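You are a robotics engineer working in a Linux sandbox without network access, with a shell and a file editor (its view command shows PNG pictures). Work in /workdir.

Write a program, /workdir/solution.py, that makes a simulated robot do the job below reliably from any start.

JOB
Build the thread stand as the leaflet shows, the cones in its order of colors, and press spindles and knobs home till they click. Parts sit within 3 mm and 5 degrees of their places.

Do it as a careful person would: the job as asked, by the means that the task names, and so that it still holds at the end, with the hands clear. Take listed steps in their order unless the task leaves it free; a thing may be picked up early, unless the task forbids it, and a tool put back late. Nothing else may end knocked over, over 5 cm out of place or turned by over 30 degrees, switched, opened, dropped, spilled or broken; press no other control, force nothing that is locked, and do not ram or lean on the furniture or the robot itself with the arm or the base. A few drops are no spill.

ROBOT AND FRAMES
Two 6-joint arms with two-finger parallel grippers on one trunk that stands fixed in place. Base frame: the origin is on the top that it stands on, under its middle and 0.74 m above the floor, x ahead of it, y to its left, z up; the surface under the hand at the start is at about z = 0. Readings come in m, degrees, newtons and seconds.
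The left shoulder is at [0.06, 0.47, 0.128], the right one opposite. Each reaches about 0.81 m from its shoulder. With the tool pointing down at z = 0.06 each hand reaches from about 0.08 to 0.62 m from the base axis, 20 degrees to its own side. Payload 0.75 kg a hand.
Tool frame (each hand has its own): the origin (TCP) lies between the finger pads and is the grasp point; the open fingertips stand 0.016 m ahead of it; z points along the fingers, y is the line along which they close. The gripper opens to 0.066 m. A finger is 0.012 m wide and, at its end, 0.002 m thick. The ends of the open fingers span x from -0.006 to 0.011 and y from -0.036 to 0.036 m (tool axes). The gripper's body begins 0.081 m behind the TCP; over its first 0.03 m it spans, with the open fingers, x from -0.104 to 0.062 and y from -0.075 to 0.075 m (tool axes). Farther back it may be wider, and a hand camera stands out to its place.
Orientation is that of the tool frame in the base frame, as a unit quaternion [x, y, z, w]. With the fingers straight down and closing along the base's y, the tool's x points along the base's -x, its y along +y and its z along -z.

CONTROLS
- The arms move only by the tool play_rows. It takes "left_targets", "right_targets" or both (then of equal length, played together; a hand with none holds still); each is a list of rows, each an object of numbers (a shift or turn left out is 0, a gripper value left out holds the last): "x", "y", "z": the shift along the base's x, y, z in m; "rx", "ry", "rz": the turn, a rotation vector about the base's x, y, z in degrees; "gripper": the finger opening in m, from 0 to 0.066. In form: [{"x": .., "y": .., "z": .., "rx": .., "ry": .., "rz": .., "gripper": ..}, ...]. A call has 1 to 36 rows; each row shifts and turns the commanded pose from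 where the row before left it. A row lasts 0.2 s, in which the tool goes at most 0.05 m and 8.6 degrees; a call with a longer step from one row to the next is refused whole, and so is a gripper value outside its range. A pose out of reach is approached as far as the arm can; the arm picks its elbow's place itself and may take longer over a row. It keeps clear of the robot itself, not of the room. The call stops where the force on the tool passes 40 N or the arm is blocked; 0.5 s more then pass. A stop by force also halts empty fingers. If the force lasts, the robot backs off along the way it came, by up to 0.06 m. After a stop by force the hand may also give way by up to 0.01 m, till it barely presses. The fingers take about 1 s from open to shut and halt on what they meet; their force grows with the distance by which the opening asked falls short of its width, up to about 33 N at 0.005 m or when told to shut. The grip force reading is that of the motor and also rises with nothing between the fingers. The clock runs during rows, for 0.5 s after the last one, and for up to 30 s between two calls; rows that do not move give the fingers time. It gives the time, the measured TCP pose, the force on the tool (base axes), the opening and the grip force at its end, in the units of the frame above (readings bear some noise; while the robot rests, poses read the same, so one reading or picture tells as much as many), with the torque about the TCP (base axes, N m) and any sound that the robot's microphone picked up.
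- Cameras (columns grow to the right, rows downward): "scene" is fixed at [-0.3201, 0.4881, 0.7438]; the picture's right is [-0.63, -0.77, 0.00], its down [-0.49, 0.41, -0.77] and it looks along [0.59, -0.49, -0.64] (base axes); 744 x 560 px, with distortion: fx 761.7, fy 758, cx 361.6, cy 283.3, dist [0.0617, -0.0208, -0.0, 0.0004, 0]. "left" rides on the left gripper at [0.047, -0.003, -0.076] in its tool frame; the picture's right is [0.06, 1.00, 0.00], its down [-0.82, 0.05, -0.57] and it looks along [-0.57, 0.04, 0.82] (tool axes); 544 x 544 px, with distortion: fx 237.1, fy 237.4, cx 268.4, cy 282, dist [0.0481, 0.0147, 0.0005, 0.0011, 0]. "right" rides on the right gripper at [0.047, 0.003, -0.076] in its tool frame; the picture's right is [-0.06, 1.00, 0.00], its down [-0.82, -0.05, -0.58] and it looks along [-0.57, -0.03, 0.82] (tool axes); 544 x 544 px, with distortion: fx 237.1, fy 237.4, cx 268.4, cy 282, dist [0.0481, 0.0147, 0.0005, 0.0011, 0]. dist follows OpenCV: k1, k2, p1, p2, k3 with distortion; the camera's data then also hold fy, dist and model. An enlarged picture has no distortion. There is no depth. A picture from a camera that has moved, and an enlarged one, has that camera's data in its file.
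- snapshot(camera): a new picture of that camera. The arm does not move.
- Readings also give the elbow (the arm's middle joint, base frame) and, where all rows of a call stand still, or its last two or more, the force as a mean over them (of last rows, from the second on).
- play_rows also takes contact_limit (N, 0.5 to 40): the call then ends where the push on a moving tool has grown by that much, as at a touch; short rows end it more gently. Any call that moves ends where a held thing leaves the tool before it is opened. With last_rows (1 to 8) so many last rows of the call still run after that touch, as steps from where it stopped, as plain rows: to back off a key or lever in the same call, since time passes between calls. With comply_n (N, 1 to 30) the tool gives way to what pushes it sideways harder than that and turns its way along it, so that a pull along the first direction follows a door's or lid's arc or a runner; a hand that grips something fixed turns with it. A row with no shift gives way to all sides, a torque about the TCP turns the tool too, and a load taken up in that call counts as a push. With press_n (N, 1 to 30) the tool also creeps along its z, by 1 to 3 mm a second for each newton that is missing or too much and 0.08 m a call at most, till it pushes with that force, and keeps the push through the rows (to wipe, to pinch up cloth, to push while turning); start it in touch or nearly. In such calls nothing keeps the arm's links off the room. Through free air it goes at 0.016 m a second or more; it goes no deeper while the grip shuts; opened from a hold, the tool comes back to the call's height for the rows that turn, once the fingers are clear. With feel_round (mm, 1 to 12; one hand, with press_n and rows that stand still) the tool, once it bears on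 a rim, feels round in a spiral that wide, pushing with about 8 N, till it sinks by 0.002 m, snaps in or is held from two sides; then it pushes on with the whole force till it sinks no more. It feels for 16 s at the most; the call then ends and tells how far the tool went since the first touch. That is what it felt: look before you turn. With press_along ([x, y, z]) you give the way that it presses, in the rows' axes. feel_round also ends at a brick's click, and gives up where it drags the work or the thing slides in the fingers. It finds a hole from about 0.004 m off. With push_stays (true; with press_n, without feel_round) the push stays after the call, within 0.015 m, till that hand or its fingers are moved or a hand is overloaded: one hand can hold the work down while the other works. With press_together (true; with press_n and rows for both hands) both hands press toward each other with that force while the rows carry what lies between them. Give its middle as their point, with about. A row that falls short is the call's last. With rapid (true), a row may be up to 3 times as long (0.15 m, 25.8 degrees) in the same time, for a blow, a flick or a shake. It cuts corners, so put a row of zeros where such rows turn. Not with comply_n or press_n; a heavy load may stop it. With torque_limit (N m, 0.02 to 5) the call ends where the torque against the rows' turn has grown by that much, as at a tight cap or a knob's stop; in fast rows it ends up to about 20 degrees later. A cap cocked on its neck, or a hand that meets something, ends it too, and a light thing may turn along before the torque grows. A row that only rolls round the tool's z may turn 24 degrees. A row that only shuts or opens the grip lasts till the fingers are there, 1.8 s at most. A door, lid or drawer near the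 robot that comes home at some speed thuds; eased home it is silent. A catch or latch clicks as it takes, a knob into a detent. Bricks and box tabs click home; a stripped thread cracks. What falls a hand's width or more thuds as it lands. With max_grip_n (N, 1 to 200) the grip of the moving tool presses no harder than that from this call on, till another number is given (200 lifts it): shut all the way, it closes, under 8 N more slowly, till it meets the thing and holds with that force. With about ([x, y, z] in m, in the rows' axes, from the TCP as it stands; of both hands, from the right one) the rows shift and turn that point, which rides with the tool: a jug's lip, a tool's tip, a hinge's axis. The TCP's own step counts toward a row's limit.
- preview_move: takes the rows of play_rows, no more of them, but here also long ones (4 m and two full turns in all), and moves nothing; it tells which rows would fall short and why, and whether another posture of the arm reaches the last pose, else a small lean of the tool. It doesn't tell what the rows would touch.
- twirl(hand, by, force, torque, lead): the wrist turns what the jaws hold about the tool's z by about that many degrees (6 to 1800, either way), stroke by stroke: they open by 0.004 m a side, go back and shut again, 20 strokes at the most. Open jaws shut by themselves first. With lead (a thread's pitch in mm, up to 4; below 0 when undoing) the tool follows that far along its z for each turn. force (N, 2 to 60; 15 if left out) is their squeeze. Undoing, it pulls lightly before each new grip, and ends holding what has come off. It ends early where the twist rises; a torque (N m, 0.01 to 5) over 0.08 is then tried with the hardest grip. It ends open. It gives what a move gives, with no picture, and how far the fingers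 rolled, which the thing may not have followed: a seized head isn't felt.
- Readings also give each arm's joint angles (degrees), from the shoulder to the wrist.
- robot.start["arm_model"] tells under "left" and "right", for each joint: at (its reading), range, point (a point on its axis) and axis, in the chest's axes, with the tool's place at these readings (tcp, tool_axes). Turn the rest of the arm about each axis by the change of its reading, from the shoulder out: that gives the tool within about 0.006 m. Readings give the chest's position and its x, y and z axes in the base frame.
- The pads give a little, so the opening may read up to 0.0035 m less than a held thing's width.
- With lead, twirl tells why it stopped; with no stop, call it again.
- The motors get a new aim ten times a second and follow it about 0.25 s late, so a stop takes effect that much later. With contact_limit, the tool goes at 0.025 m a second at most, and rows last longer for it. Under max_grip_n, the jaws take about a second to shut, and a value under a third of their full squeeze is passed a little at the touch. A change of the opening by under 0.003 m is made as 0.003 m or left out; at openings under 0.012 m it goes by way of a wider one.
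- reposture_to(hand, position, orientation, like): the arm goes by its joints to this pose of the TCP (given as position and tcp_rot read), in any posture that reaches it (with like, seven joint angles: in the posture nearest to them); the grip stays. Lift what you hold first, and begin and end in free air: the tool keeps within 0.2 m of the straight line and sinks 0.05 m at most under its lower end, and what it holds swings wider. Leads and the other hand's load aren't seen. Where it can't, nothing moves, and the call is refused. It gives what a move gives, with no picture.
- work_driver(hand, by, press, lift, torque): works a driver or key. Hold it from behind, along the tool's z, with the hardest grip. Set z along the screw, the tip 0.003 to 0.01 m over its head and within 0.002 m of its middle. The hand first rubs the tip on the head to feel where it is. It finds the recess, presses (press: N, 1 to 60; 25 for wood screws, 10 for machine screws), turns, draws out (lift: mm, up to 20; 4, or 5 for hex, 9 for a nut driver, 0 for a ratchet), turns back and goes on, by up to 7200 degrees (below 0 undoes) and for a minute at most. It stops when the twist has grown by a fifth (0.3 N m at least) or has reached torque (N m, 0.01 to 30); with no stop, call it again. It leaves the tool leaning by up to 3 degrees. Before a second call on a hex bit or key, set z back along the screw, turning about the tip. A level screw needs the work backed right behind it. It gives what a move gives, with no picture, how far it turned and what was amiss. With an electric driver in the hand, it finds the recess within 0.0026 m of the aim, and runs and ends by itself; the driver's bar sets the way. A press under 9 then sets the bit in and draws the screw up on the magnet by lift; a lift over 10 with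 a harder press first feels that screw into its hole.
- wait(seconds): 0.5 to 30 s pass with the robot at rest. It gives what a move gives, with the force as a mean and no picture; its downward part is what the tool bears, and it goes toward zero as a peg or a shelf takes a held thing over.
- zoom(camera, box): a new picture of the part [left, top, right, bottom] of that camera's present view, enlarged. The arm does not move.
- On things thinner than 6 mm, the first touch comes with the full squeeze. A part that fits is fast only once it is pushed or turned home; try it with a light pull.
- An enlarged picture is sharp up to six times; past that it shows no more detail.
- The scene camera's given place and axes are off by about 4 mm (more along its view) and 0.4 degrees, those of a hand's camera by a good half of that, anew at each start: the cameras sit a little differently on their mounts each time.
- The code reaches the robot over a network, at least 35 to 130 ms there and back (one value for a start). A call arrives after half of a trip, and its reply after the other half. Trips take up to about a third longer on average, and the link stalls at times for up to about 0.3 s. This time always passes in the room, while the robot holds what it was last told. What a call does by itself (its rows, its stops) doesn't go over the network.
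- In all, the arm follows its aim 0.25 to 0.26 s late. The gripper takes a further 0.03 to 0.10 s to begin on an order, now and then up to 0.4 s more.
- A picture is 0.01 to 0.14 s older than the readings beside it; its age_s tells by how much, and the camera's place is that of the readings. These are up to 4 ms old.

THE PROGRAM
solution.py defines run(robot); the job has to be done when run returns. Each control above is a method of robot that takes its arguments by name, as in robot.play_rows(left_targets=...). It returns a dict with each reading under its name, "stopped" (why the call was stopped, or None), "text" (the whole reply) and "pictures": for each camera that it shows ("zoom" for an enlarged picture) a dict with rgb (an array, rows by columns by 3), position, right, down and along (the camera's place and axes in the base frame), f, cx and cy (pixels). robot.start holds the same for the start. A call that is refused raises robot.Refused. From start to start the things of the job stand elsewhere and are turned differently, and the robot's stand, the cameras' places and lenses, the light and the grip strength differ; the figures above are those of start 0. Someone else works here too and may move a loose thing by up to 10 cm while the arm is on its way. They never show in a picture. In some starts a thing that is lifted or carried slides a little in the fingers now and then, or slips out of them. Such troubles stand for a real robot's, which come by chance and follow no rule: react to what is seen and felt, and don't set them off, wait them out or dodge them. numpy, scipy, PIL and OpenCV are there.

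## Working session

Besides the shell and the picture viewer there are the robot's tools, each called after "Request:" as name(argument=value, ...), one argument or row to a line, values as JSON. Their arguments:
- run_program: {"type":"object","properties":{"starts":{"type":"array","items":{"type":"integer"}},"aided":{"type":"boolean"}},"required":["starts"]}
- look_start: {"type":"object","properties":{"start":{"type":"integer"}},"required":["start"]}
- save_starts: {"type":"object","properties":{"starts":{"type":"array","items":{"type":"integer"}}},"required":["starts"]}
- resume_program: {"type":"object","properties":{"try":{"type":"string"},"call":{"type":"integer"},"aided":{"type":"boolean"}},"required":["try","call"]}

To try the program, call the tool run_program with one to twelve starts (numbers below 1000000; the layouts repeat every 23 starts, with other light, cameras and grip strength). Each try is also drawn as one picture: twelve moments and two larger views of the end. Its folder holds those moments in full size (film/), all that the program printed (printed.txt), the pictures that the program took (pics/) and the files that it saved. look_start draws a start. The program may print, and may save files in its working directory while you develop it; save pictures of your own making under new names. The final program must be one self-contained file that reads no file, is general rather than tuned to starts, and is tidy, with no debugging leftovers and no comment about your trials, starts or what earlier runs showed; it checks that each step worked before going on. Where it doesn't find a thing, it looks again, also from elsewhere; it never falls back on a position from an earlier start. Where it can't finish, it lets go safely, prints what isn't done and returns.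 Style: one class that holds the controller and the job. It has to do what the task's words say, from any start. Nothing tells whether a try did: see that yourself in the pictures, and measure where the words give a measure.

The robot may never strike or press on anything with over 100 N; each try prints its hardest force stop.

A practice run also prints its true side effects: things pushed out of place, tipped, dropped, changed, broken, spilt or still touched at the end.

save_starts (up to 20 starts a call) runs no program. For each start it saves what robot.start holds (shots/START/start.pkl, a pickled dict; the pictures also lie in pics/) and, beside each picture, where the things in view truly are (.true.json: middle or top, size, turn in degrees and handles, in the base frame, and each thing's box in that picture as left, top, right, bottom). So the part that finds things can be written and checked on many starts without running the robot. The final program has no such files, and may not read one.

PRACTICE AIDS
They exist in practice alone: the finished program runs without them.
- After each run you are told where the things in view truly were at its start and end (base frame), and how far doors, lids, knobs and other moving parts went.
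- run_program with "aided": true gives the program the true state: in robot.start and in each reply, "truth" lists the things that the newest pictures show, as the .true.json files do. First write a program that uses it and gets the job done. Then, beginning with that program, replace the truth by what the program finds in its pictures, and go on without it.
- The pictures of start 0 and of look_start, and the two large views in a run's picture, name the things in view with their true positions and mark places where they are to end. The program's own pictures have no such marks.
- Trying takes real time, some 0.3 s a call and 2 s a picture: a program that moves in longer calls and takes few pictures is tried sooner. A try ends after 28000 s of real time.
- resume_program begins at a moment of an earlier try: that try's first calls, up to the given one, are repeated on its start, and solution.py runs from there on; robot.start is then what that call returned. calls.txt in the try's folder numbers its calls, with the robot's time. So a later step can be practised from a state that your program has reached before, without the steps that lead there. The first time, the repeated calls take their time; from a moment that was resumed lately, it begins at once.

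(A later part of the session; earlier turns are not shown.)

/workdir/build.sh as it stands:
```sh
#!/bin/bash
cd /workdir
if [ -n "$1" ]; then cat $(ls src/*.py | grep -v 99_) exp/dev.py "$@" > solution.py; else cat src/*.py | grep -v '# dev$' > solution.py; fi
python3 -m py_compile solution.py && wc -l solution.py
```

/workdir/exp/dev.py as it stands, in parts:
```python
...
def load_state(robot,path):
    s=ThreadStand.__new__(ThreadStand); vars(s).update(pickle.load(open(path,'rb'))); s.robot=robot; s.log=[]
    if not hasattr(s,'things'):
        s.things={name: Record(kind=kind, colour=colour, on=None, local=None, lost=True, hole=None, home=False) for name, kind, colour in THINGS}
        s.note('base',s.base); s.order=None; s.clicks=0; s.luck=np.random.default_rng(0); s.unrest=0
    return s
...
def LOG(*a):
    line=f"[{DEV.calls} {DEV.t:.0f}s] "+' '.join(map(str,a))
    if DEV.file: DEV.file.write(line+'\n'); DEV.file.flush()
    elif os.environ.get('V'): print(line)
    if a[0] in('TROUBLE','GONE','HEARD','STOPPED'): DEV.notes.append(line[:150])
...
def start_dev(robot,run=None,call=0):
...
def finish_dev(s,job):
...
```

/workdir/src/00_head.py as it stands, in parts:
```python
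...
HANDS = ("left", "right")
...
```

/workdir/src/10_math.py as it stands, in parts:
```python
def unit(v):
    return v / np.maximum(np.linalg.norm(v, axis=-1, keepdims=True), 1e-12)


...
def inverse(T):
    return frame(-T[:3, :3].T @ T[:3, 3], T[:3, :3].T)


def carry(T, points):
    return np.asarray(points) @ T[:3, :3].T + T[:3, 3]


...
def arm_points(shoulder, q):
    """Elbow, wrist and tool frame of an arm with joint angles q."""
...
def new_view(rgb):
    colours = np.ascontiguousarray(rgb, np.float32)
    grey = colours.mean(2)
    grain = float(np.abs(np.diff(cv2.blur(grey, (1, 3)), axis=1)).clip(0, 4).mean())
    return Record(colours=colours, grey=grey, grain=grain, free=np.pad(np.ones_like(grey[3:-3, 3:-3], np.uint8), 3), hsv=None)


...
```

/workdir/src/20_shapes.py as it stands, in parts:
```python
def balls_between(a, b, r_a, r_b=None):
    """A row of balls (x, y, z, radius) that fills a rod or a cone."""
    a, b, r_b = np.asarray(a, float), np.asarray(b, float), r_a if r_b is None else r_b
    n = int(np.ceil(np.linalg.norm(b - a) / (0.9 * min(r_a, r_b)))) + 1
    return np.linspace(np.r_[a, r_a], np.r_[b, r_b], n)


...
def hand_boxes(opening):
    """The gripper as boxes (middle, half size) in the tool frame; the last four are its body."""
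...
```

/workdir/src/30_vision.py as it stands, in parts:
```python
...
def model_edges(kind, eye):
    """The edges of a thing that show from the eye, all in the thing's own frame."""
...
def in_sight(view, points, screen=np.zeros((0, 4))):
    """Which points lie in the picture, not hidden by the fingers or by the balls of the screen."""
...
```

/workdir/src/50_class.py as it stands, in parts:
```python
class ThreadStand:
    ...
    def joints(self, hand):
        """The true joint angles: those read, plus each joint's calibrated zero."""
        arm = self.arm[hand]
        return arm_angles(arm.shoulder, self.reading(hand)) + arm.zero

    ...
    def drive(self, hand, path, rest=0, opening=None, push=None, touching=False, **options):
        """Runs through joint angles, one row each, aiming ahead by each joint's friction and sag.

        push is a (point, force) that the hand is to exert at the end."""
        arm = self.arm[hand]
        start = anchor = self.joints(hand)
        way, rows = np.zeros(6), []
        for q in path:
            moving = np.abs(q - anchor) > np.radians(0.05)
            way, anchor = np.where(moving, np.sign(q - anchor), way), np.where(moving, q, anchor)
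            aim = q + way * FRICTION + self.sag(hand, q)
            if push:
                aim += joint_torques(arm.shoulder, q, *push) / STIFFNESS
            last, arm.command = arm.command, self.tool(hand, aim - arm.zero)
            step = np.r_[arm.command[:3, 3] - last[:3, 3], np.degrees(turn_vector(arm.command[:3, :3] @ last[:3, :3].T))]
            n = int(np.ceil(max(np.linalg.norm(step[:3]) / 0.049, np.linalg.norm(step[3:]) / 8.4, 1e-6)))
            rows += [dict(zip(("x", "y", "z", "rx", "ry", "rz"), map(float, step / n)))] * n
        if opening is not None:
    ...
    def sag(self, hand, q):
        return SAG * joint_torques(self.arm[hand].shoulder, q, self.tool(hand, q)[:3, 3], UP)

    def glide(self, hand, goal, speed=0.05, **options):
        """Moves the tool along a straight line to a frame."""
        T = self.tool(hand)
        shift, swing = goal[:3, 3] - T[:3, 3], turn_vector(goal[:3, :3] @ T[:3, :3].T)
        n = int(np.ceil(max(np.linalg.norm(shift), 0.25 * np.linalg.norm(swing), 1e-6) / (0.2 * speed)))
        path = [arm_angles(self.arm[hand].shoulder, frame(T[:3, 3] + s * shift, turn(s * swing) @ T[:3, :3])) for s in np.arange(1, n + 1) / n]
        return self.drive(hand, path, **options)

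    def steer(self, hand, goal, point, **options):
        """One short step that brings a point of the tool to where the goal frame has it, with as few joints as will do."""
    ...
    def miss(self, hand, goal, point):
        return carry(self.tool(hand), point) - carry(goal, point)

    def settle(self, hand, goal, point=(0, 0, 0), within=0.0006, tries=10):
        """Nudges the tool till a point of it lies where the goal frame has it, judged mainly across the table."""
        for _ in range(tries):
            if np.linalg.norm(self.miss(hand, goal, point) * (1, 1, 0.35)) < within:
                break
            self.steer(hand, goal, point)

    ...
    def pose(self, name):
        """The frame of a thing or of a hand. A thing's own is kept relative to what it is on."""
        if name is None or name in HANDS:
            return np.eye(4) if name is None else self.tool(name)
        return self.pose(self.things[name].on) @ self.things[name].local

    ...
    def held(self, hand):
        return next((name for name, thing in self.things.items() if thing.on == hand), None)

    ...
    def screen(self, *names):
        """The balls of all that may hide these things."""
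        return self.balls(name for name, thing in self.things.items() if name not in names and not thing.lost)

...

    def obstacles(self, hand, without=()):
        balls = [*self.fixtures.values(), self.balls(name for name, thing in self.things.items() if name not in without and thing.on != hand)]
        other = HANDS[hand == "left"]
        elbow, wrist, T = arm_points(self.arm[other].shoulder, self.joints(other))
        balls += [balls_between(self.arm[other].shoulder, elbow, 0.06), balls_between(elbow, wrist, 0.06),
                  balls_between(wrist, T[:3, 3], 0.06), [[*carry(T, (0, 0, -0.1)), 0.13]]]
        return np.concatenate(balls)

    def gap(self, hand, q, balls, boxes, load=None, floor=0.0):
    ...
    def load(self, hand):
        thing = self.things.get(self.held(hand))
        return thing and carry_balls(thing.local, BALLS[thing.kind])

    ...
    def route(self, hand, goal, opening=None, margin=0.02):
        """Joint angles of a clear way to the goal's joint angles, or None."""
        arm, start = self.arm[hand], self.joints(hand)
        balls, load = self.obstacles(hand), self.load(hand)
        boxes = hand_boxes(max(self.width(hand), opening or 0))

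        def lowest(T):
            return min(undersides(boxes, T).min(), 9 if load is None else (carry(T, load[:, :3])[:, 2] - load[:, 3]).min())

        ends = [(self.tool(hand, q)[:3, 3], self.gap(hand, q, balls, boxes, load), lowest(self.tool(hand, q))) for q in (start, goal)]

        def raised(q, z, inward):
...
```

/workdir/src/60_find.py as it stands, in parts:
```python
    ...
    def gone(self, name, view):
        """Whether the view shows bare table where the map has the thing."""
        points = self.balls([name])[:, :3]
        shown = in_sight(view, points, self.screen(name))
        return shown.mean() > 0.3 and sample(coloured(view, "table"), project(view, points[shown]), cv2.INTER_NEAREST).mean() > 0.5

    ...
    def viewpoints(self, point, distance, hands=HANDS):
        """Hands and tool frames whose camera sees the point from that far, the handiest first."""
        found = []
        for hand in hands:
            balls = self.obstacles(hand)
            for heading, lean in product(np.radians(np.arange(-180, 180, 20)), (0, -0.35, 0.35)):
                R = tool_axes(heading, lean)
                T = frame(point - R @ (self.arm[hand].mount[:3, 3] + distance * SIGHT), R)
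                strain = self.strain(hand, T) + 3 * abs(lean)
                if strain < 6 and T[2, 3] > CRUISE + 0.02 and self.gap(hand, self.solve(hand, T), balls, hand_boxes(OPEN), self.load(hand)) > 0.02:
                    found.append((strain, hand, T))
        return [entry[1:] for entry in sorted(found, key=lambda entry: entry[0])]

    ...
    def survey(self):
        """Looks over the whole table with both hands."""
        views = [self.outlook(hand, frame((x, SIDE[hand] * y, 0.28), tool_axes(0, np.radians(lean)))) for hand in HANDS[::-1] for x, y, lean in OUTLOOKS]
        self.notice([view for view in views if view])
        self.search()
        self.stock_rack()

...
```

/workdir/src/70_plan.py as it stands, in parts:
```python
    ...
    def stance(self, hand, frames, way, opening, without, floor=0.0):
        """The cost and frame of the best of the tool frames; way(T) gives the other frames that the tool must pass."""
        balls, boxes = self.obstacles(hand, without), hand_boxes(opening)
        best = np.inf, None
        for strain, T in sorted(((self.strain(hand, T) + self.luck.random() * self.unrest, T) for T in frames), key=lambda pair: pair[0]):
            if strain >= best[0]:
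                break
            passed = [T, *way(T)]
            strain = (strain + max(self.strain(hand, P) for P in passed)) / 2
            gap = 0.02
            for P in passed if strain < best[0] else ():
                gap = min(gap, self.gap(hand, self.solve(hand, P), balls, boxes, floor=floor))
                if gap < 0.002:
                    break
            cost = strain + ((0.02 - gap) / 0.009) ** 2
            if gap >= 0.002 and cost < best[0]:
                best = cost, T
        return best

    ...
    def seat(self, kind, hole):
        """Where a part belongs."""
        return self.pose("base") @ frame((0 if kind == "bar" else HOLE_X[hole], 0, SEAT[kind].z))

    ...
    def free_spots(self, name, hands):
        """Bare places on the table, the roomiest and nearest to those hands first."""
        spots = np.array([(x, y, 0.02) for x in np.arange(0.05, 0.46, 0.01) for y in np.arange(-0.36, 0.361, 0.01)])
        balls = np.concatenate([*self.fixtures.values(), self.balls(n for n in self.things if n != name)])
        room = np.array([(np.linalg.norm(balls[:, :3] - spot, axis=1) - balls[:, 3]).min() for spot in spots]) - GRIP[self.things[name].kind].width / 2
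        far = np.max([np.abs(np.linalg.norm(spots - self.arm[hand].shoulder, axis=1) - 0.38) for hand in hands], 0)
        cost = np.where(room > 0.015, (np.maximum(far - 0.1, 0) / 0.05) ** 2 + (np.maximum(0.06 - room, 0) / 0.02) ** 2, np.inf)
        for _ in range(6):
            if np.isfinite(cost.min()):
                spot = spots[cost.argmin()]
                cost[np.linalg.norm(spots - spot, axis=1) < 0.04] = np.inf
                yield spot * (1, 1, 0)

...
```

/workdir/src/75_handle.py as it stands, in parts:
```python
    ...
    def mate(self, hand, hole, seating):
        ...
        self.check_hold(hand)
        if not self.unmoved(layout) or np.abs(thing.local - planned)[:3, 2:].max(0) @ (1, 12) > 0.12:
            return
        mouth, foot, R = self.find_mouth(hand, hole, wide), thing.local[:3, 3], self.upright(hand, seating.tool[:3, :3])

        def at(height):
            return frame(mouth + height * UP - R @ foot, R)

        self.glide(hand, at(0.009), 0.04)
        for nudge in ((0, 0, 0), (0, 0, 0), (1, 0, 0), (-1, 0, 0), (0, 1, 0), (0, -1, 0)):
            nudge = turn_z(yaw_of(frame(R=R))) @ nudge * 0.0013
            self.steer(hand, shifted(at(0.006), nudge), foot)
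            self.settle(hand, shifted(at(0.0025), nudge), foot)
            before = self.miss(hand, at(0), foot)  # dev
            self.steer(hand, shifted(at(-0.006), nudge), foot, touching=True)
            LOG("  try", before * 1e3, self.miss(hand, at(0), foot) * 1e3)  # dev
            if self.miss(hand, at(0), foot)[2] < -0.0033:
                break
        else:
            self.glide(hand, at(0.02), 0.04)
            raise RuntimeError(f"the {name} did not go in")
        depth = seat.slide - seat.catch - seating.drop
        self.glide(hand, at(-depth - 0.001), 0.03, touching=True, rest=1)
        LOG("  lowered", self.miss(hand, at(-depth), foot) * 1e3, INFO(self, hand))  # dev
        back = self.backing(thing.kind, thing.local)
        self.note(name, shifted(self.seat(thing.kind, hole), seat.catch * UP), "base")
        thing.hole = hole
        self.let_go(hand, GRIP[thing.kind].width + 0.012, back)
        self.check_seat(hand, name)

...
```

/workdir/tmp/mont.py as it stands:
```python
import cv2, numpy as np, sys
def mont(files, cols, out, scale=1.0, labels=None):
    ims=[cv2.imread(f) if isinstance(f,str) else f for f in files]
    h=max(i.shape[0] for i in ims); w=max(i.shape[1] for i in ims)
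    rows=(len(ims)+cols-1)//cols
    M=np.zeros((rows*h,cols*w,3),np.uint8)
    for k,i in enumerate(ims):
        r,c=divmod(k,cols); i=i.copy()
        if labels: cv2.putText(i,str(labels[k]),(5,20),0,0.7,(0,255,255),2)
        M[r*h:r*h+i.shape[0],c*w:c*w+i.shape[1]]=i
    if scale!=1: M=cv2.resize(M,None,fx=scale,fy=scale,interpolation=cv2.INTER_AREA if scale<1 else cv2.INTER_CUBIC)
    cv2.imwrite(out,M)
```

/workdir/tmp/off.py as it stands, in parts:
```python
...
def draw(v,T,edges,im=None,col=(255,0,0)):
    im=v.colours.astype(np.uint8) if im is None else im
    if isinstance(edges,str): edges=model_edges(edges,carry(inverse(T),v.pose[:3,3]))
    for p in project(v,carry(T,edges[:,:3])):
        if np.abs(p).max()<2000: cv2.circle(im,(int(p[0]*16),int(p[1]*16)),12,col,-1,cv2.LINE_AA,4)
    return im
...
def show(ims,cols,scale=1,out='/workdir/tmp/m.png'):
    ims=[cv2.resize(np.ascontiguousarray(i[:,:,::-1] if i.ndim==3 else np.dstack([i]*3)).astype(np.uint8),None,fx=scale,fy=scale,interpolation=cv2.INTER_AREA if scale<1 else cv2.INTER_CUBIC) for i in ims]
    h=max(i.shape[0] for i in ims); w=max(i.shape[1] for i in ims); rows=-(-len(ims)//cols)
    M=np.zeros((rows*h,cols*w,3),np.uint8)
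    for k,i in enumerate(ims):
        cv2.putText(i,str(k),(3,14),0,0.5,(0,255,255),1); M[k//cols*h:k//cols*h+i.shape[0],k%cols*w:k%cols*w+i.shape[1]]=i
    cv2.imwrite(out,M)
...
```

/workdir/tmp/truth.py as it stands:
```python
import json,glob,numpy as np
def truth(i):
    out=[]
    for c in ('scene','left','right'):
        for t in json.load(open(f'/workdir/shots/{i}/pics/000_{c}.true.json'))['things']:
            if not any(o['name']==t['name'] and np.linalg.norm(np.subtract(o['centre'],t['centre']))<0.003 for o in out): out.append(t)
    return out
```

```bash
cd /workdir && cat runs/029_start0/log.txt | cut -c1-220
```

```text
[52 101s] checkpoint calibrated
[73 132s] spotted rack [248.4  277.21  -0.84] 0.9 95
[73 132s] spotted bar [450.    13.25  10.75] 0.97 271
[73 132s] spotted red cone [106.25 108.94  -0.33] 0.94 63
[73 132s] spotted yellow cone [373.07   6.26  -0.48] 0.85 190
[73 132s] spotted green cone [ 250.33 -263.36   -0.96] 0.95 211
[73 132s] spotted blue cone [ 388.64 -193.8    -1.23] 0.91 204
[73 132s] spotted pad 1 [ 412.01 -281.75   -0.4 ] 0.84 107
[73 132s] spotted pad 2 [ 377.91 -108.3    -0.27] 0.87 111
[73 132s] spotted pad 3 [ 415.95 -412.51   -0.22] 0.8 102
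[73 132s] spotted pad 4 [  19.06 -132.86   -0.17] 0.77 100
[73 132s] spotted knob 1 [165.13  -4.16  -0.54] 0.83 95
[73 132s] spotted knob 2 [ 494.64 -283.14   -0.27] 0.85 98
[76 139s] rack [(0.62, 0.21), (0.62, 0.22), (0.56, 0.17), (0.55, 0.24), (0.39, 0.72), (0.3, 0.65)]
[76 139s] pick spindle 4 left lean 20 cost 2.1 
[78 147s]   measure spindle 4 0.79 88 [-0.79  0.38  1.07] [-0.02 -0.01] [0.16 0.27 0.3 ]
[85 152s]   at grasp [ 0.04 -0.02  0.11]
[88 156s]   hold spindle 4 0.58 57 (-0.22, 0.01) moved [ 0.13 -0.49 -0.29] [ 0.03  0.4  -0.01] sd [0.32 0.04 0.23 1.06 2.96] w 10.7
[88 156s] mate spindle 4 4 cost 0.3 0
[91 164s]   hold spindle 4 0.58 56 (-0.22, 0.01) moved [0.03 0.03 0.03] [-0.04 -0.    0.01] sd [0.32 0.04 0.22 1.   2.93] w 10.7
[92 164s]   measure base 0.83 143 [ 0.07  0.06 -0.34] [ 0.03 -0.06] [0.07 0.04 0.16]
[102 173s]   try [-0.5   0.19  2.83] [ 1.02 -3.87 -0.01]
[109 178s]   try [-0.32  0.26  2.83] [ 1.06 -1.87 -1.47]
[111 180s]   try [-0.61  1.17  3.65] [ 0.51  0.03 -1.97]
[116 184s]   try [ 0.13 -0.88  3.01] [ 1.22 -2.93 -0.29]
[123 190s]   try [-1.4  -0.61  2.94] [ 0.4  -1.32 -2.2 ]
[126 192s]   try [ 1.19 -0.    2.93] [ 1.45 -1.19 -1.11]
[127 194s] TROUBLE the spindle 4 did not go in
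[127 194s] mate spindle 4 4 cost 0.5 0
[130 196s]   hold spindle 4 0.54 53 (-0.22, 0.01) moved [ 1.88 -0.07  0.43] [-1.16  0.04  0.44] sd [0.4  0.04 0.31 0.94 3.67] w 10.7
[131 196s]   measure base 0.98 174 [-0.12  0.01  0.18] [ 0.05 -0.08] [0.07 0.03 0.15]
[138 202s]   try [0.46 0.15 2.9 ] [ 0.8  -2.86 -0.43]
[147 210s]   try [-0.36 -0.07  3.3 ] [-0.26 -0.41 -4.43]
[148 211s]   lowered [ 0.62 -0.84  0.25] F[ 1.  -1.6  3.9] w10.7 stop=None
[151 214s]   measure spindle 4 0.8 90 [ 0.46  0.   -0.19] [-0.09 -0.03] [0.5 0.2 0.3]
[151 214s] checkpoint put a spindle in place
[151 214s] pick spindle 2 left lean 10 cost 1.7 
[153 222s]   measure spindle 2 0.76 90 [-0.9   1.81  1.04] [-0.11  0.  ] [0.22 0.08 0.36]
[156 225s]   at grasp [-0.44  0.4   0.28]
[159 228s]   hold spindle 2 0.92 87 (0, 0) moved [ 0.04 -0.36  0.21] [ 0.16  0.27 -0.03] sd [0.27 0.04 0.31 0.74 2.08] w 10.4
[159 228s] mate spindle 2 3 cost 0.0 0
[161 234s] GONE pad 1 [ 412.01 -281.75   -0.4 ]
[161 234s] spotted pad 1 [ 414.48 -281.33   -0.48] 0.95 59
[162 234s]   hold spindle 2 0.62 60 (-0.22, 0.01) moved [0.04 0.03 0.05] [-0.03 -0.02  0.01] sd [0.28 0.04 0.32 0.89 2.23] w 10.4
[163 234s]   measure base 0.85 185 [-0.04  0.12 -0.33] [-0. -0.] [0.05 0.03 0.15]
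[173 244s]   try [0.01 0.18 2.77] [ 1.32 -2.33  0.29]
[180 249s]   try [-0.11 -0.28  2.88] [-0.06 -0.75 -4.08]
[181 250s]   lowered [0.19 0.01 1.03] F[ 2.  -1.   4.3] w10.4 stop=None
[184 254s]   measure spindle 2 0.78 93 [0.34 0.1  0.49] [-0.13  0.06] [0.42 0.23 0.38]
[184 254s] checkpoint put a spindle in place
[184 254s] pick spindle 1 left lean 20 cost 0.7 
[186 261s]   measure spindle 1 0.76 86 [-0.99  2.    0.92] [-0.11  0.04] [0.28 0.15 0.31]
[190 264s]   at grasp [ 0.66 -0.45  0.82]
[193 268s]   hold spindle 1 0.77 75 (0, 0) moved [ 0.12  0.29 -0.07] [ 0.23 -0.18 -0.08] sd [0.34 0.04 0.24 0.77 3.16] w 10.4
[193 268s] mate spindle 1 2 cost 0.0 0
[196 275s]   hold spindle 1 0.54 52 (-0.22, 0.01) moved [-0.01 -0.19  0.13] [-0.06  0.17  0.02] sd [0.35 0.04 0.26 1.15 3.28] w 10.4
[197 275s]   measure base 0.86 202 [0.21 0.48 0.53] [ 0.03 -0.05] [0.07 0.04 0.16]
[203 281s]   try [-0.03  0.12  2.47] [ 1.07 -2.14 -0.1 ]
[207 284s]   try [ 0.15 -0.41  2.61] [ 0.89 -0.3  -4.91]
[208 285s]   lowered [ 0.7  -0.38  0.07] F[ 2.  -1.3  3.9] w10.4 stop=None
[211 288s]   measure spindle 1 0.76 87 [ 0.63 -0.56  0.03] [-0.1   0.08] [0.46 0.29 0.31]
[211 288s] checkpoint put a spindle in place
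[211 288s] pick spindle 3 left lean 0 cost 3.5 
[213 295s]   measure spindle 3 0.73 91 [-2.02  1.32  1.57] [0.   0.01] [0.14 0.1  0.37]
[214 295s] GONE red cone [106.25 108.94  -0.33]
[214 295s] spotted red cone [107.49 107.22  -0.09] 0.72 129
[217 298s]   at grasp [-0.01  0.15  0.19]
[220 301s]   hold spindle 3 0.89 76 (0, 0) moved [ 0.74 -0.65  0.2 ] [-0.25  0.54  0.  ] sd [0.22 0.03 0.34 0.66 2.04] w 10.4
[220 301s] mate spindle 3 1 cost 0.0 0
[223 308s]   hold spindle 3 0.48 41 (-0.22, 0.01) moved [-0.06  0.11  0.26] [-0.07 -0.08 -0.  ] sd [0.24 0.03 0.36 1.24 2.12] w 10.4
[224 308s]   measure base 0.94 196 [ 0.04 -0.17  0.02] [0.02 0.07] [0.04 0.03 0.15]
[229 313s]   try [0.38 0.22 2.34] [ 1.78 -1.76 -0.03]
[233 316s]   try [0.1  0.38 1.84] [ 0.5  -0.15 -5.07]
[234 317s]   lowered [ 0.33  0.34 -0.2 ] F[ 1.4 -1.5  3.1] w10.4 stop=None
[237 320s]   measure spindle 3 0.72 90 [-0.01 -0.1  -0.08] [-0.18  0.  ] [0.34 0.24 0.4 ]
[237 320s] checkpoint put a spindle in place
[237 320s] TROUBLE no way to press the spindle 4
[237 320s] TROUBLE no way to press the spindle 4
[237 320s] TROUBLE no way to press the spindle 4
[237 320s] TROUBLE no way to press the spindle 4
[237 320s] TROUBLE no way to press the spindle 4
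[237 320s] TROUBLE no way to press the spindle 4
[237 320s] TROUBLE no way to press the spindle 4
[237 320s] TROUBLE no way to press the spindle 4
[237 320s] TROUBLE no way to press the spindle 4
[237 320s] TROUBLE no way to press the spindle 4
[237 320s] TROUBLE no way to press the spindle 4
[237 320s] TROUBLE no way to press the spindle 4
[237 320s] GAVE UP: could not press the spindle 4 home
```

View /workdir/runs/029_start0/film.png

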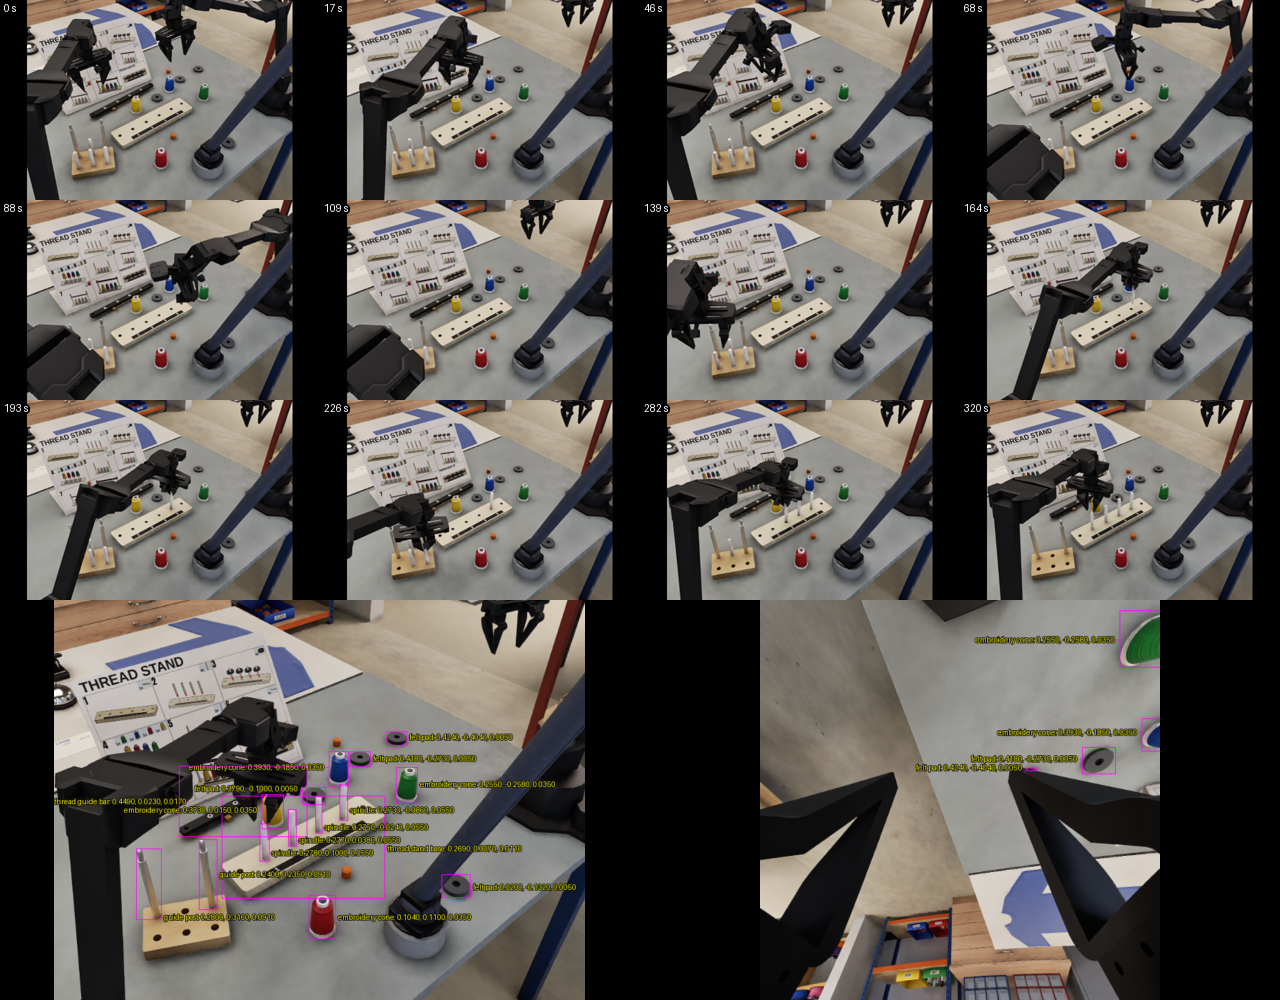

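```bash
cd /workdir && cat >> tmp/off.py <<'E'
def run_view(run,call):
    m=pickle.load(open(f'/workdir/runs/{run}/meta.pkl','rb'))[call]
    rgb=cv2.imread(glob.glob(f'/workdir/runs/{run}/pics/{call:03d}_*.png')[0])[:,:,::-1].copy()
    v=new_view(rgb); v.rgb=rgb; vars(v).update({k:x for k,x in m.items() if k not in('free','things')})
    v.free&=cv2.imdecode(np.frombuffer(m['free'],np.uint8),0); v.things=pickle.loads(m['things'])
    return v
def state_at(run,call):
    v=run_view(run,call); f=sorted(glob.glob(f'/workdir/runs/{run}/state_*.pkl'),key=lambda f:int(f.split('_')[-1][:-4]))[-1]
    s=load_state(None,f); s.things=v.things; s.state=v.state
    return s,v
def overlay(run,call,names=None):
    s,v=state_at(run,call); im=v.rgb.copy()
    for n,t in s.things.items():
        if t.local is not None and n!='rest' and (names is None or n in names):
            T=s.pose(n); e=model_edges(t.kind,carry(inverse(T),v.pose[:3,3])); e=e[in_sight(v,carry(T,e[:,:3]),s.screen(n))]
            if len(e): draw(v,T,e,im)
    return im
E
cat > tmp/ov.py <<'E'
exec(open('/workdir/tmp/off.py').read())
run=sys.argv[1]; calls=[a for a in sys.argv[2:]]
ims=[run_view(run,int(c[:-1])).rgb if c.endswith('r') else overlay(run,int(c)) for c in calls]
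n=len(ims); show(ims,min(n,3) if n!=4 else 2,1 if n<=6 else 0.75)
E
python3 tmp/ov.py 029_start0 161 214 88 91 92 223
```

```text
Traceback (most recent call last):
  File "/workdir/tmp/ov.py", line 3, in <module>
    ims=[run_view(run,int(c[:-1])).rgb if c.endswith('r') else overlay(run,int(c)) for c in calls]
                                                               ~~~~~~~^^^^^^^^^^^^
  File "<string>", line 56, in overlay
  File "<string>", line 52, in state_at
  File "<string>", line 47, in run_view
IndexError: list index out of range
```

View /workdir/tmp/m.png

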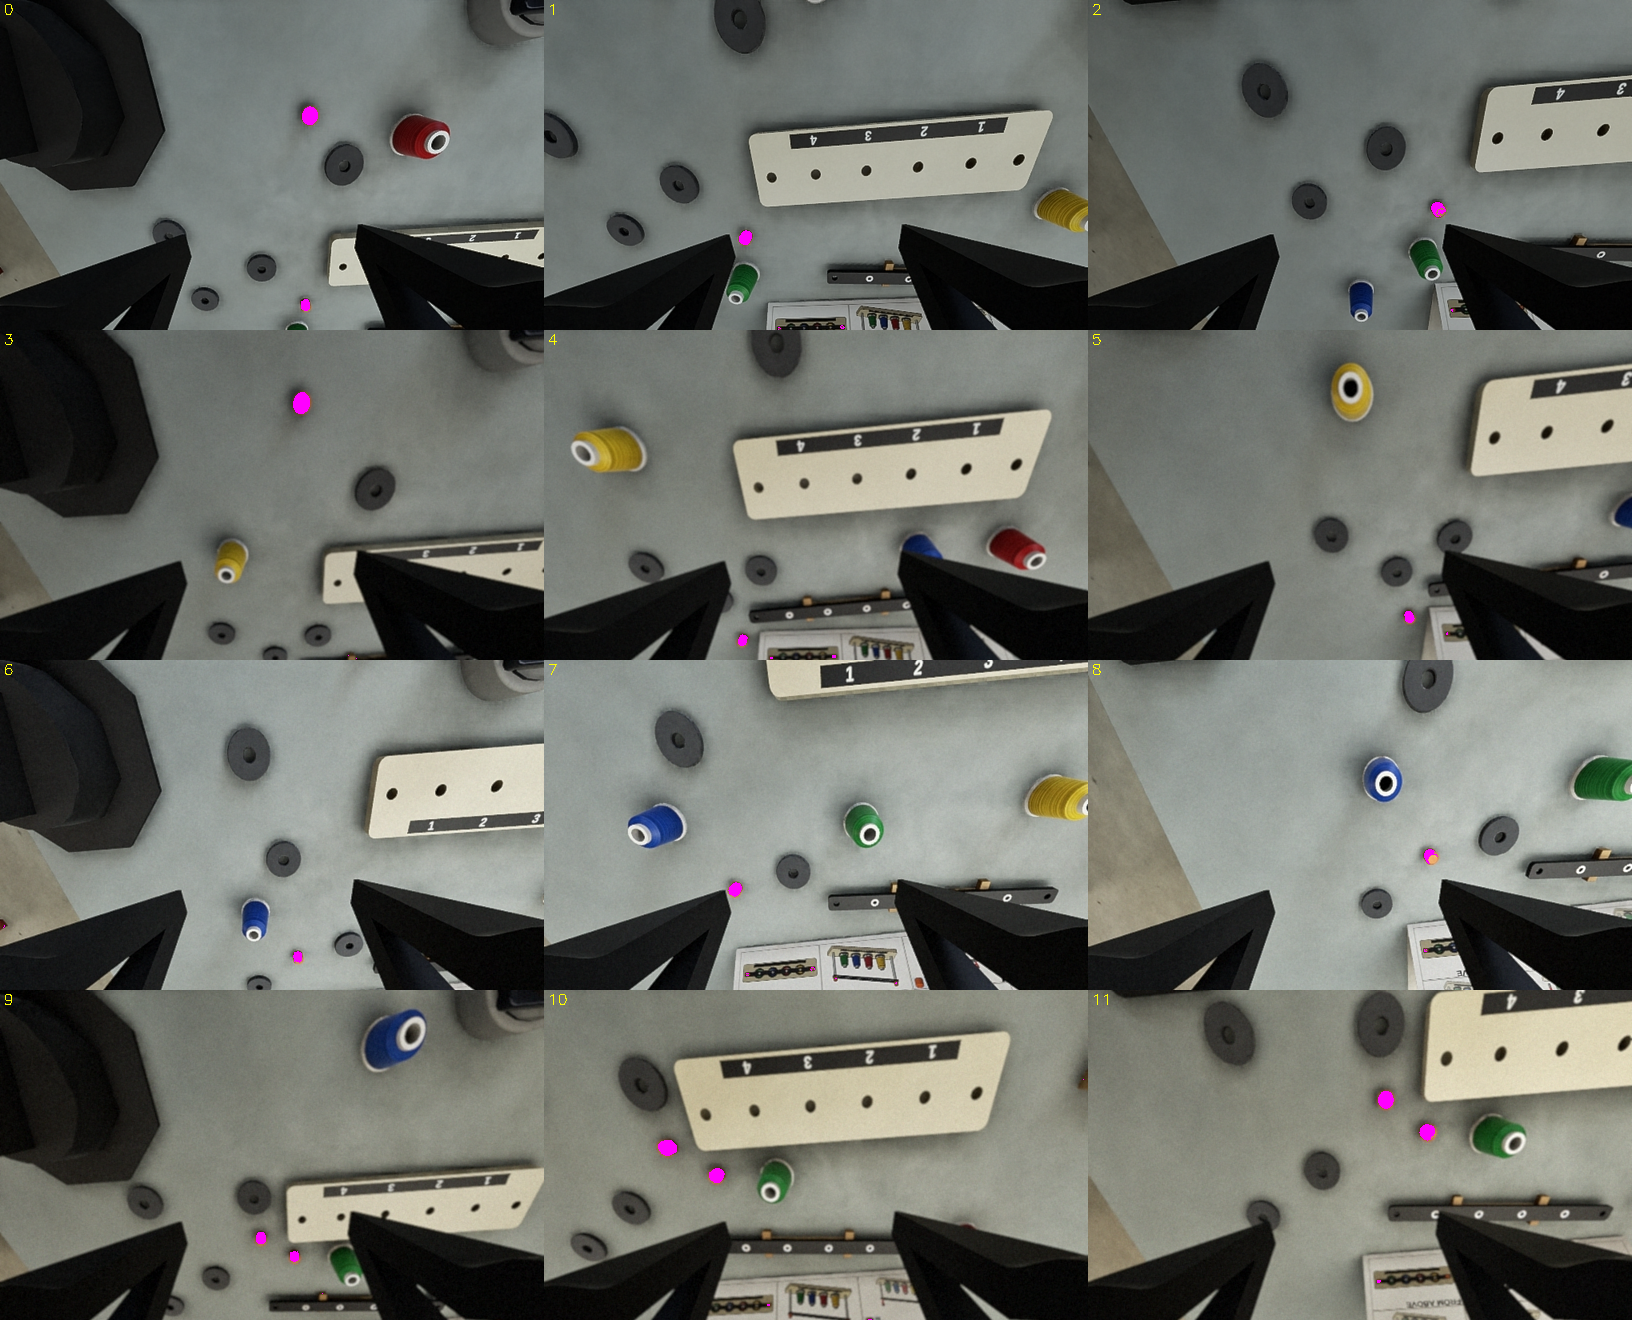

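```bash
cd /workdir && ls runs/029_start0/pics | wc -l; ls runs/029_start0/pics | grep png | tr '\n' ' '; python3 -c "
import pickle;print(list(pickle.load(open('runs/029_start0/meta.pkl','rb'))))"; ls runs/029_start0; du -sh runs/029_start0
```

```text
142
000_left.png 000_right.png 000_scene.png 004_zoom.png 006_zoom.png 009_zoom.png 012_zoom.png 014_zoom.png 017_zoom.png 019_zoom.png 022_zoom.png 024_zoom.png 027_zoom.png 029_zoom.png 032_zoom.png 034_zoom.png 038_zoom.png 041_zoom.png 044_zoom.png 046_zoom.png 049_zoom.png 051_zoom.png 054_zoom.png 056_zoom.png 059_zoom.png 061_zoom.png 064_zoom.png 066_zoom.png 069_zoom.png 071_zoom.png 074_zoom.png 076_zoom.png 078_zoom.png 082_zoom.png 085_zoom.png 087_zoom.png 089_zoom.png 092_zoom.png 094_zoom.png 096_zoom.png 098_zoom.png 099_zoom.png 110_zoom.png 113_zoom.png 114_zoom.png 115_zoom.png 155_zoom.png 156_zoom.png 157_zoom.png 179_zoom.png 181_zoom.png 182_zoom.png 188_zoom.png 190_zoom.png 191_zoom.png 192_zoom.png 215_zoom.png 217_zoom.png 218_zoom.png 225_zoom.png 227_zoom.png 228_zoom.png 229_zoom.png 244_zoom.png 246_zoom.png 247_zoom.png 254_zoom.png 256_zoom.png 257_zoom.png 258_zoom.png 272_zoom.png [3, 5, 7, 9, 11, 13, 15, 17, 19, 21, 23, 25, 27, 30, 32, 34, 36, 38, 40, 42, 44, 46, 48, 50, 52, 54, 56, 58, 60, 62, 65, 67, 69, 71, 73, 75, 76, 78, 79, 88, 90, 91, 92, 129, 130, 131, 151, 153, 154, 159, 161, 162, 163, 184, 186, 187, 193, 195, 196, 197, 211, 213, 214, 220, 222, 223, 224, 237]
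calls.txt
film
film.png
log.txt
meta.pkl
pics
printed.txt
solution.py
state_151.pkl
state_184.pkl
state_211.pkl
state_237.pkl
state_52.pkl
46M	runs/029_start0
```

```bash
cd /workdir && python3 - <<'E'
def sub(f,a,b,n=1):
    s=open(f).read(); assert a in s,(f,a); open(f,'w').write(s.replace(a,b,n))
sub('tmp/off.py',"""    m=pickle.load(open(f'/workdir/runs/{run}/meta.pkl','rb'))[call]
    rgb=cv2.imread(glob.glob(f'/workdir/runs/{run}/pics/{call:03d}_*.png')[0])[:,:,::-1].copy()""",
"""    M=pickle.load(open(f'/workdir/runs/{run}/meta.pkl','rb')); m=M[call]
    files=sorted(glob.glob(f'/workdir/runs/{run}/pics/*_zoom.png'),key=lambda f:int(os.path.basename(f).split('_')[0]))
    assert len(files)==len(M),(len(files),len(M))
    rgb=cv2.imread(files[list(M).index(call)])[:,:,::-1].copy()""")
E
python3 tmp/ov.py 029_start0 161 214 88 91 92 223
```

```text
(no output)
```

View /workdir/tmp/m.png

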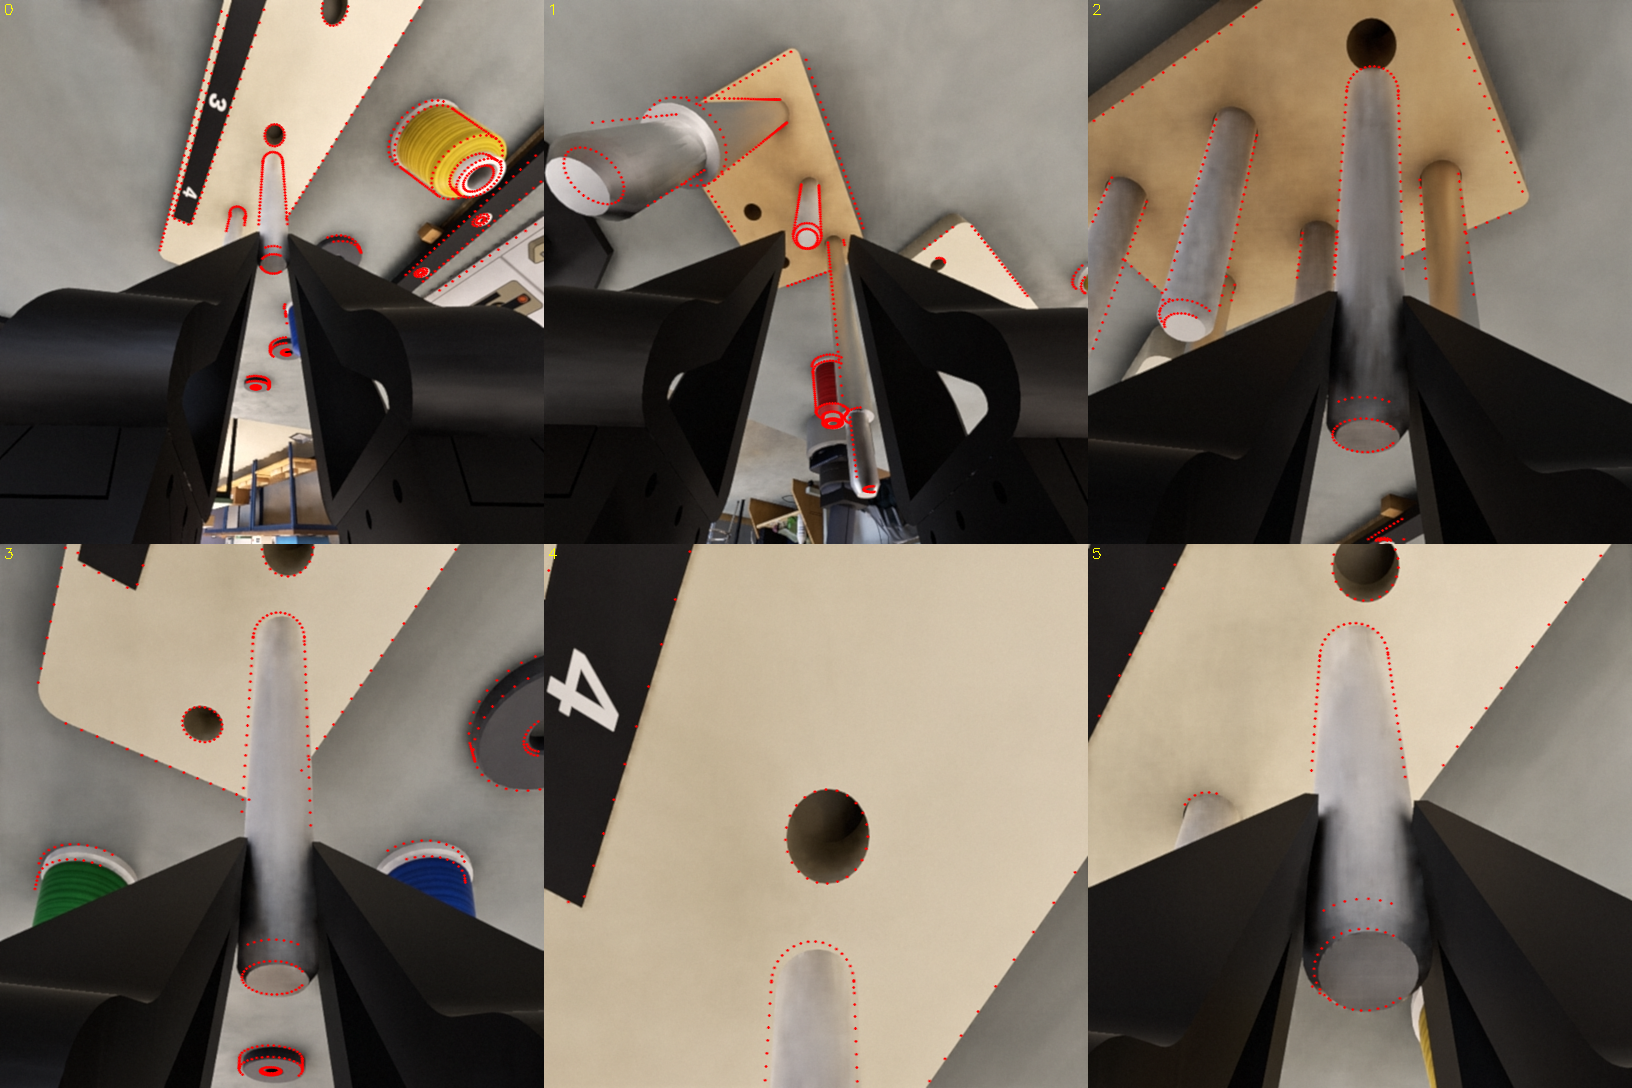

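```bash
cd /workdir && cat > tmp/ed.py <<'E'
def sub(f,a,b,n=1):
    f='/workdir/'+f; s=open(f).read(); assert a in s,(f,a); open(f,'w').write(s.replace(a,b,n))
def between(f,a,b,new):
    f='/workdir/'+f; s=open(f).read(); i=s.index(a); j=s.index(b,i) if b else len(s); open(f,'w').write(s[:i]+new+s[j:])
E
python3 - <<'E'
exec(open('/workdir/tmp/ed.py').read())
sub('src/50_class.py','''        way, rows = np.zeros(6), []
        for q in path:
''','''        way, rows = np.zeros(6), []
        taut = start + np.clip(path[0] - start, *np.radians([-0.06, 0.06]))
        for q in path if push else [taut, taut, *path]:
''')
sub('src/50_class.py','''        """Runs through joint angles, one row each, aiming ahead by each joint's friction and sag.
''','''        """Takes up the joints' slack and runs through joint angles, one row each, aiming ahead by friction and sag.
''')
sub('src/50_class.py','''    def obstacles(self, hand, without=()):
        balls = [*self.fixtures.values(), self.balls(name for name, thing in self.things.items() if name not in without and thing.on != hand)]
        other = HANDS[hand == "left"]
        elbow, wrist, T = arm_points(self.arm[other].shoulder, self.joints(other))
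        balls += [balls_between(self.arm[other].shoulder, elbow, 0.06), balls_between(elbow, wrist, 0.06),
                  balls_between(wrist, T[:3, 3], 0.06), [[*carry(T, (0, 0, -0.1)), 0.13]]]
        return np.concatenate(balls)
''','''    def scenery(self, without=()):
        """The balls of all that stands on the table."""
        return np.concatenate([*self.fixtures.values(), self.balls(n for n, thing in self.things.items() if n not in without and thing.on not in HANDS)])

    def arm_balls(self, hand):
        """The balls of an arm and its load, with room to spare."""
        elbow, wrist, T = arm_points(self.arm[hand].shoulder, self.joints(hand))
        return np.concatenate([balls_between(self.arm[hand].shoulder, elbow, 0.06), balls_between(elbow, wrist, 0.06), balls_between(wrist, T[:3, 3], 0.06),
                               [[*carry(T, (0, 0, -0.1)), 0.13]], self.balls(filter(None, [self.held(hand)]))])
''')
sub('src/50_class.py','balls, load = self.obstacles(hand), self.load(hand)','balls, load = np.r_[self.scenery(), self.arm_balls(HANDS[hand == "left"])], self.load(hand)')
sub('src/60_find.py','''        found = []
        for hand in hands:
            balls = self.obstacles(hand)
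''','''        found, balls = [], self.scenery()
        for hand in hands:
''')
sub('src/70_plan.py','balls, boxes = self.obstacles(hand, without), hand_boxes(opening)','balls, boxes = self.scenery(without), hand_boxes(opening)')
sub('src/70_plan.py','balls = np.concatenate([*self.fixtures.values(), self.balls(n for n in self.things if n != name)])','balls = self.scenery([name])')
sub('src/60_find.py','''        shown = in_sight(view, points, self.screen(name))
''','''        shown = in_sight(view, points, self.screen(name)) & (unit(view.pose[:3, 3] - points)[:, 2] > 0.7)
''')
between('src/75_handle.py','        self.glide(hand, at(0.009), 0.04)\n','        depth = seat.slide','''        self.glide(hand, at(0.009), 0.04)
        for _ in range(2):
            trace = []  # dev
            for height in (0.0065, 0.004, 0.002):
                self.steer(hand, at(height), foot)
                trace.append(self.miss(hand, at(0), foot) * 1e3)  # dev
            self.settle(hand, at(0.002), foot, 0.0008)
            trace.append(self.miss(hand, at(0), foot) * 1e3)  # dev
            for height in (-0.002, -0.006):
                self.steer(hand, at(height), foot, touching=True)
                trace.append(self.miss(hand, at(0), foot) * 1e3)  # dev
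            LOG("  try", *np.round(trace, 1))  # dev
            if self.miss(hand, at(0), foot)[2] < -0.0033:
                break
        else:
            self.glide(hand, at(0.02), 0.04)
            raise RuntimeError(f"the {name} did not go in")
''')
E
cat > exp/j1.py <<'E'
STOP_AT='bar'
def run(robot):
    s=start_dev(robot,'029_start0',52)
    s.survey()
    finish_dev(s,s.build)
E
./build.sh exp/j1.py
```

```text
1594 solution.py
```

Request:
resume_program(
  try="029_start0",
  call=52,
)

```text
start 0: the program ran to its end; ended at 644 s after 333 calls; force stops 0; side effects: none; picture: runs/030_start0/film.png
truly, at the start (base frame, m): thread stand base middle [0.269, 0.007, 0.011], turned -92.0 degrees; felt pad middle [0.379, -0.1, 0.005], turned 95.0 degrees; embroidery cone middle [0.373, 0.015, 0.035], turned 2.0 degrees; felt pad middle [0.424, -0.404, 0.005], turned -24.0 degrees; embroidery cone middle [0.104, 0.11, 0.035], turned 20.0 degrees; felt pad middle [0.418, -0.273, 0.005], turned 145.0 degrees; embroidery cone middle [0.393, -0.185, 0.035], turned -100.0 degrees; felt pad middle [0.02, -0.132, 0.005], turned 139.0 degrees; embroidery cone middle [0.255, -0.258, 0.035], turned 167.0 degrees; thread guide bar middle [0.449, 0.023, 0.017], turned -87.0 degrees; guide post middle [0.281, 0.314, 0.091], turned -117.0 degrees; guide post middle [0.241, 0.233, 0.091], turned -117.0 degrees; spindle middle [0.242, 0.334, 0.053], turned -117.0 degrees; spindle middle [0.222, 0.293, 0.053], turned -117.0 degrees; spindle middle [0.202, 0.253, 0.053], turned -117.0 degrees; spindle middle [0.261, 0.274, 0.053], turned -117.0 degrees
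truly, at the end (base frame, m): thread stand base middle [0.269, 0.007, 0.011], turned -92.0 degrees; felt pad middle [0.379, -0.1, 0.005], turned 95.0 degrees; embroidery cone middle [0.373, 0.015, 0.035], turned 2.0 degrees; felt pad middle [0.423, -0.404, 0.005], turned -24.0 degrees; embroidery cone middle [0.104, 0.11, 0.035], turned 20.0 degrees; felt pad middle [0.418, -0.273, 0.005], turned 144.0 degrees; embroidery cone middle [0.393, -0.185, 0.035], turned -100.0 degrees; felt pad middle [0.027, -0.134, 0.005], turned 147.0 degrees; embroidery cone middle [0.255, -0.258, 0.035], turned 167.0 degrees; thread guide bar middle [0.449, 0.023, 0.017], turned -87.0 degrees; guide post middle [0.282, 0.314, 0.091], turned -116.0 degrees; guide post middle [0.242, 0.234, 0.091], turned -116.0 degrees; spindle middle [0.272, -0.086, 0.054], turned -125.0 degrees; spindle middle [0.276, 0.038, 0.054], turned -136.0 degrees; spindle middle [0.274, -0.024, 0.054], turned -169.0 degrees; spindle middle [0.278, 0.1, 0.054], turned -24.0 degrees
[239 394s] TROUBLE the fingers missed the pad 4
[252 415s] TROUBLE the fingers missed the pad 4
[267 437s] TROUBLE the fingers missed the pad 4
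[280 458s] TROUBLE the fingers missed the pad 4
[292 476s] TROUBLE the fingers missed the pad 4
[303 494s] TROUBLE the fingers missed the pad 4
[318 516s] TROUBLE the fingers missed the pad 4
[333 537s] TROUBLE the fingers missed the pad 4
GAVE UP: could not put a pad in place calls 385 cpu 72
```

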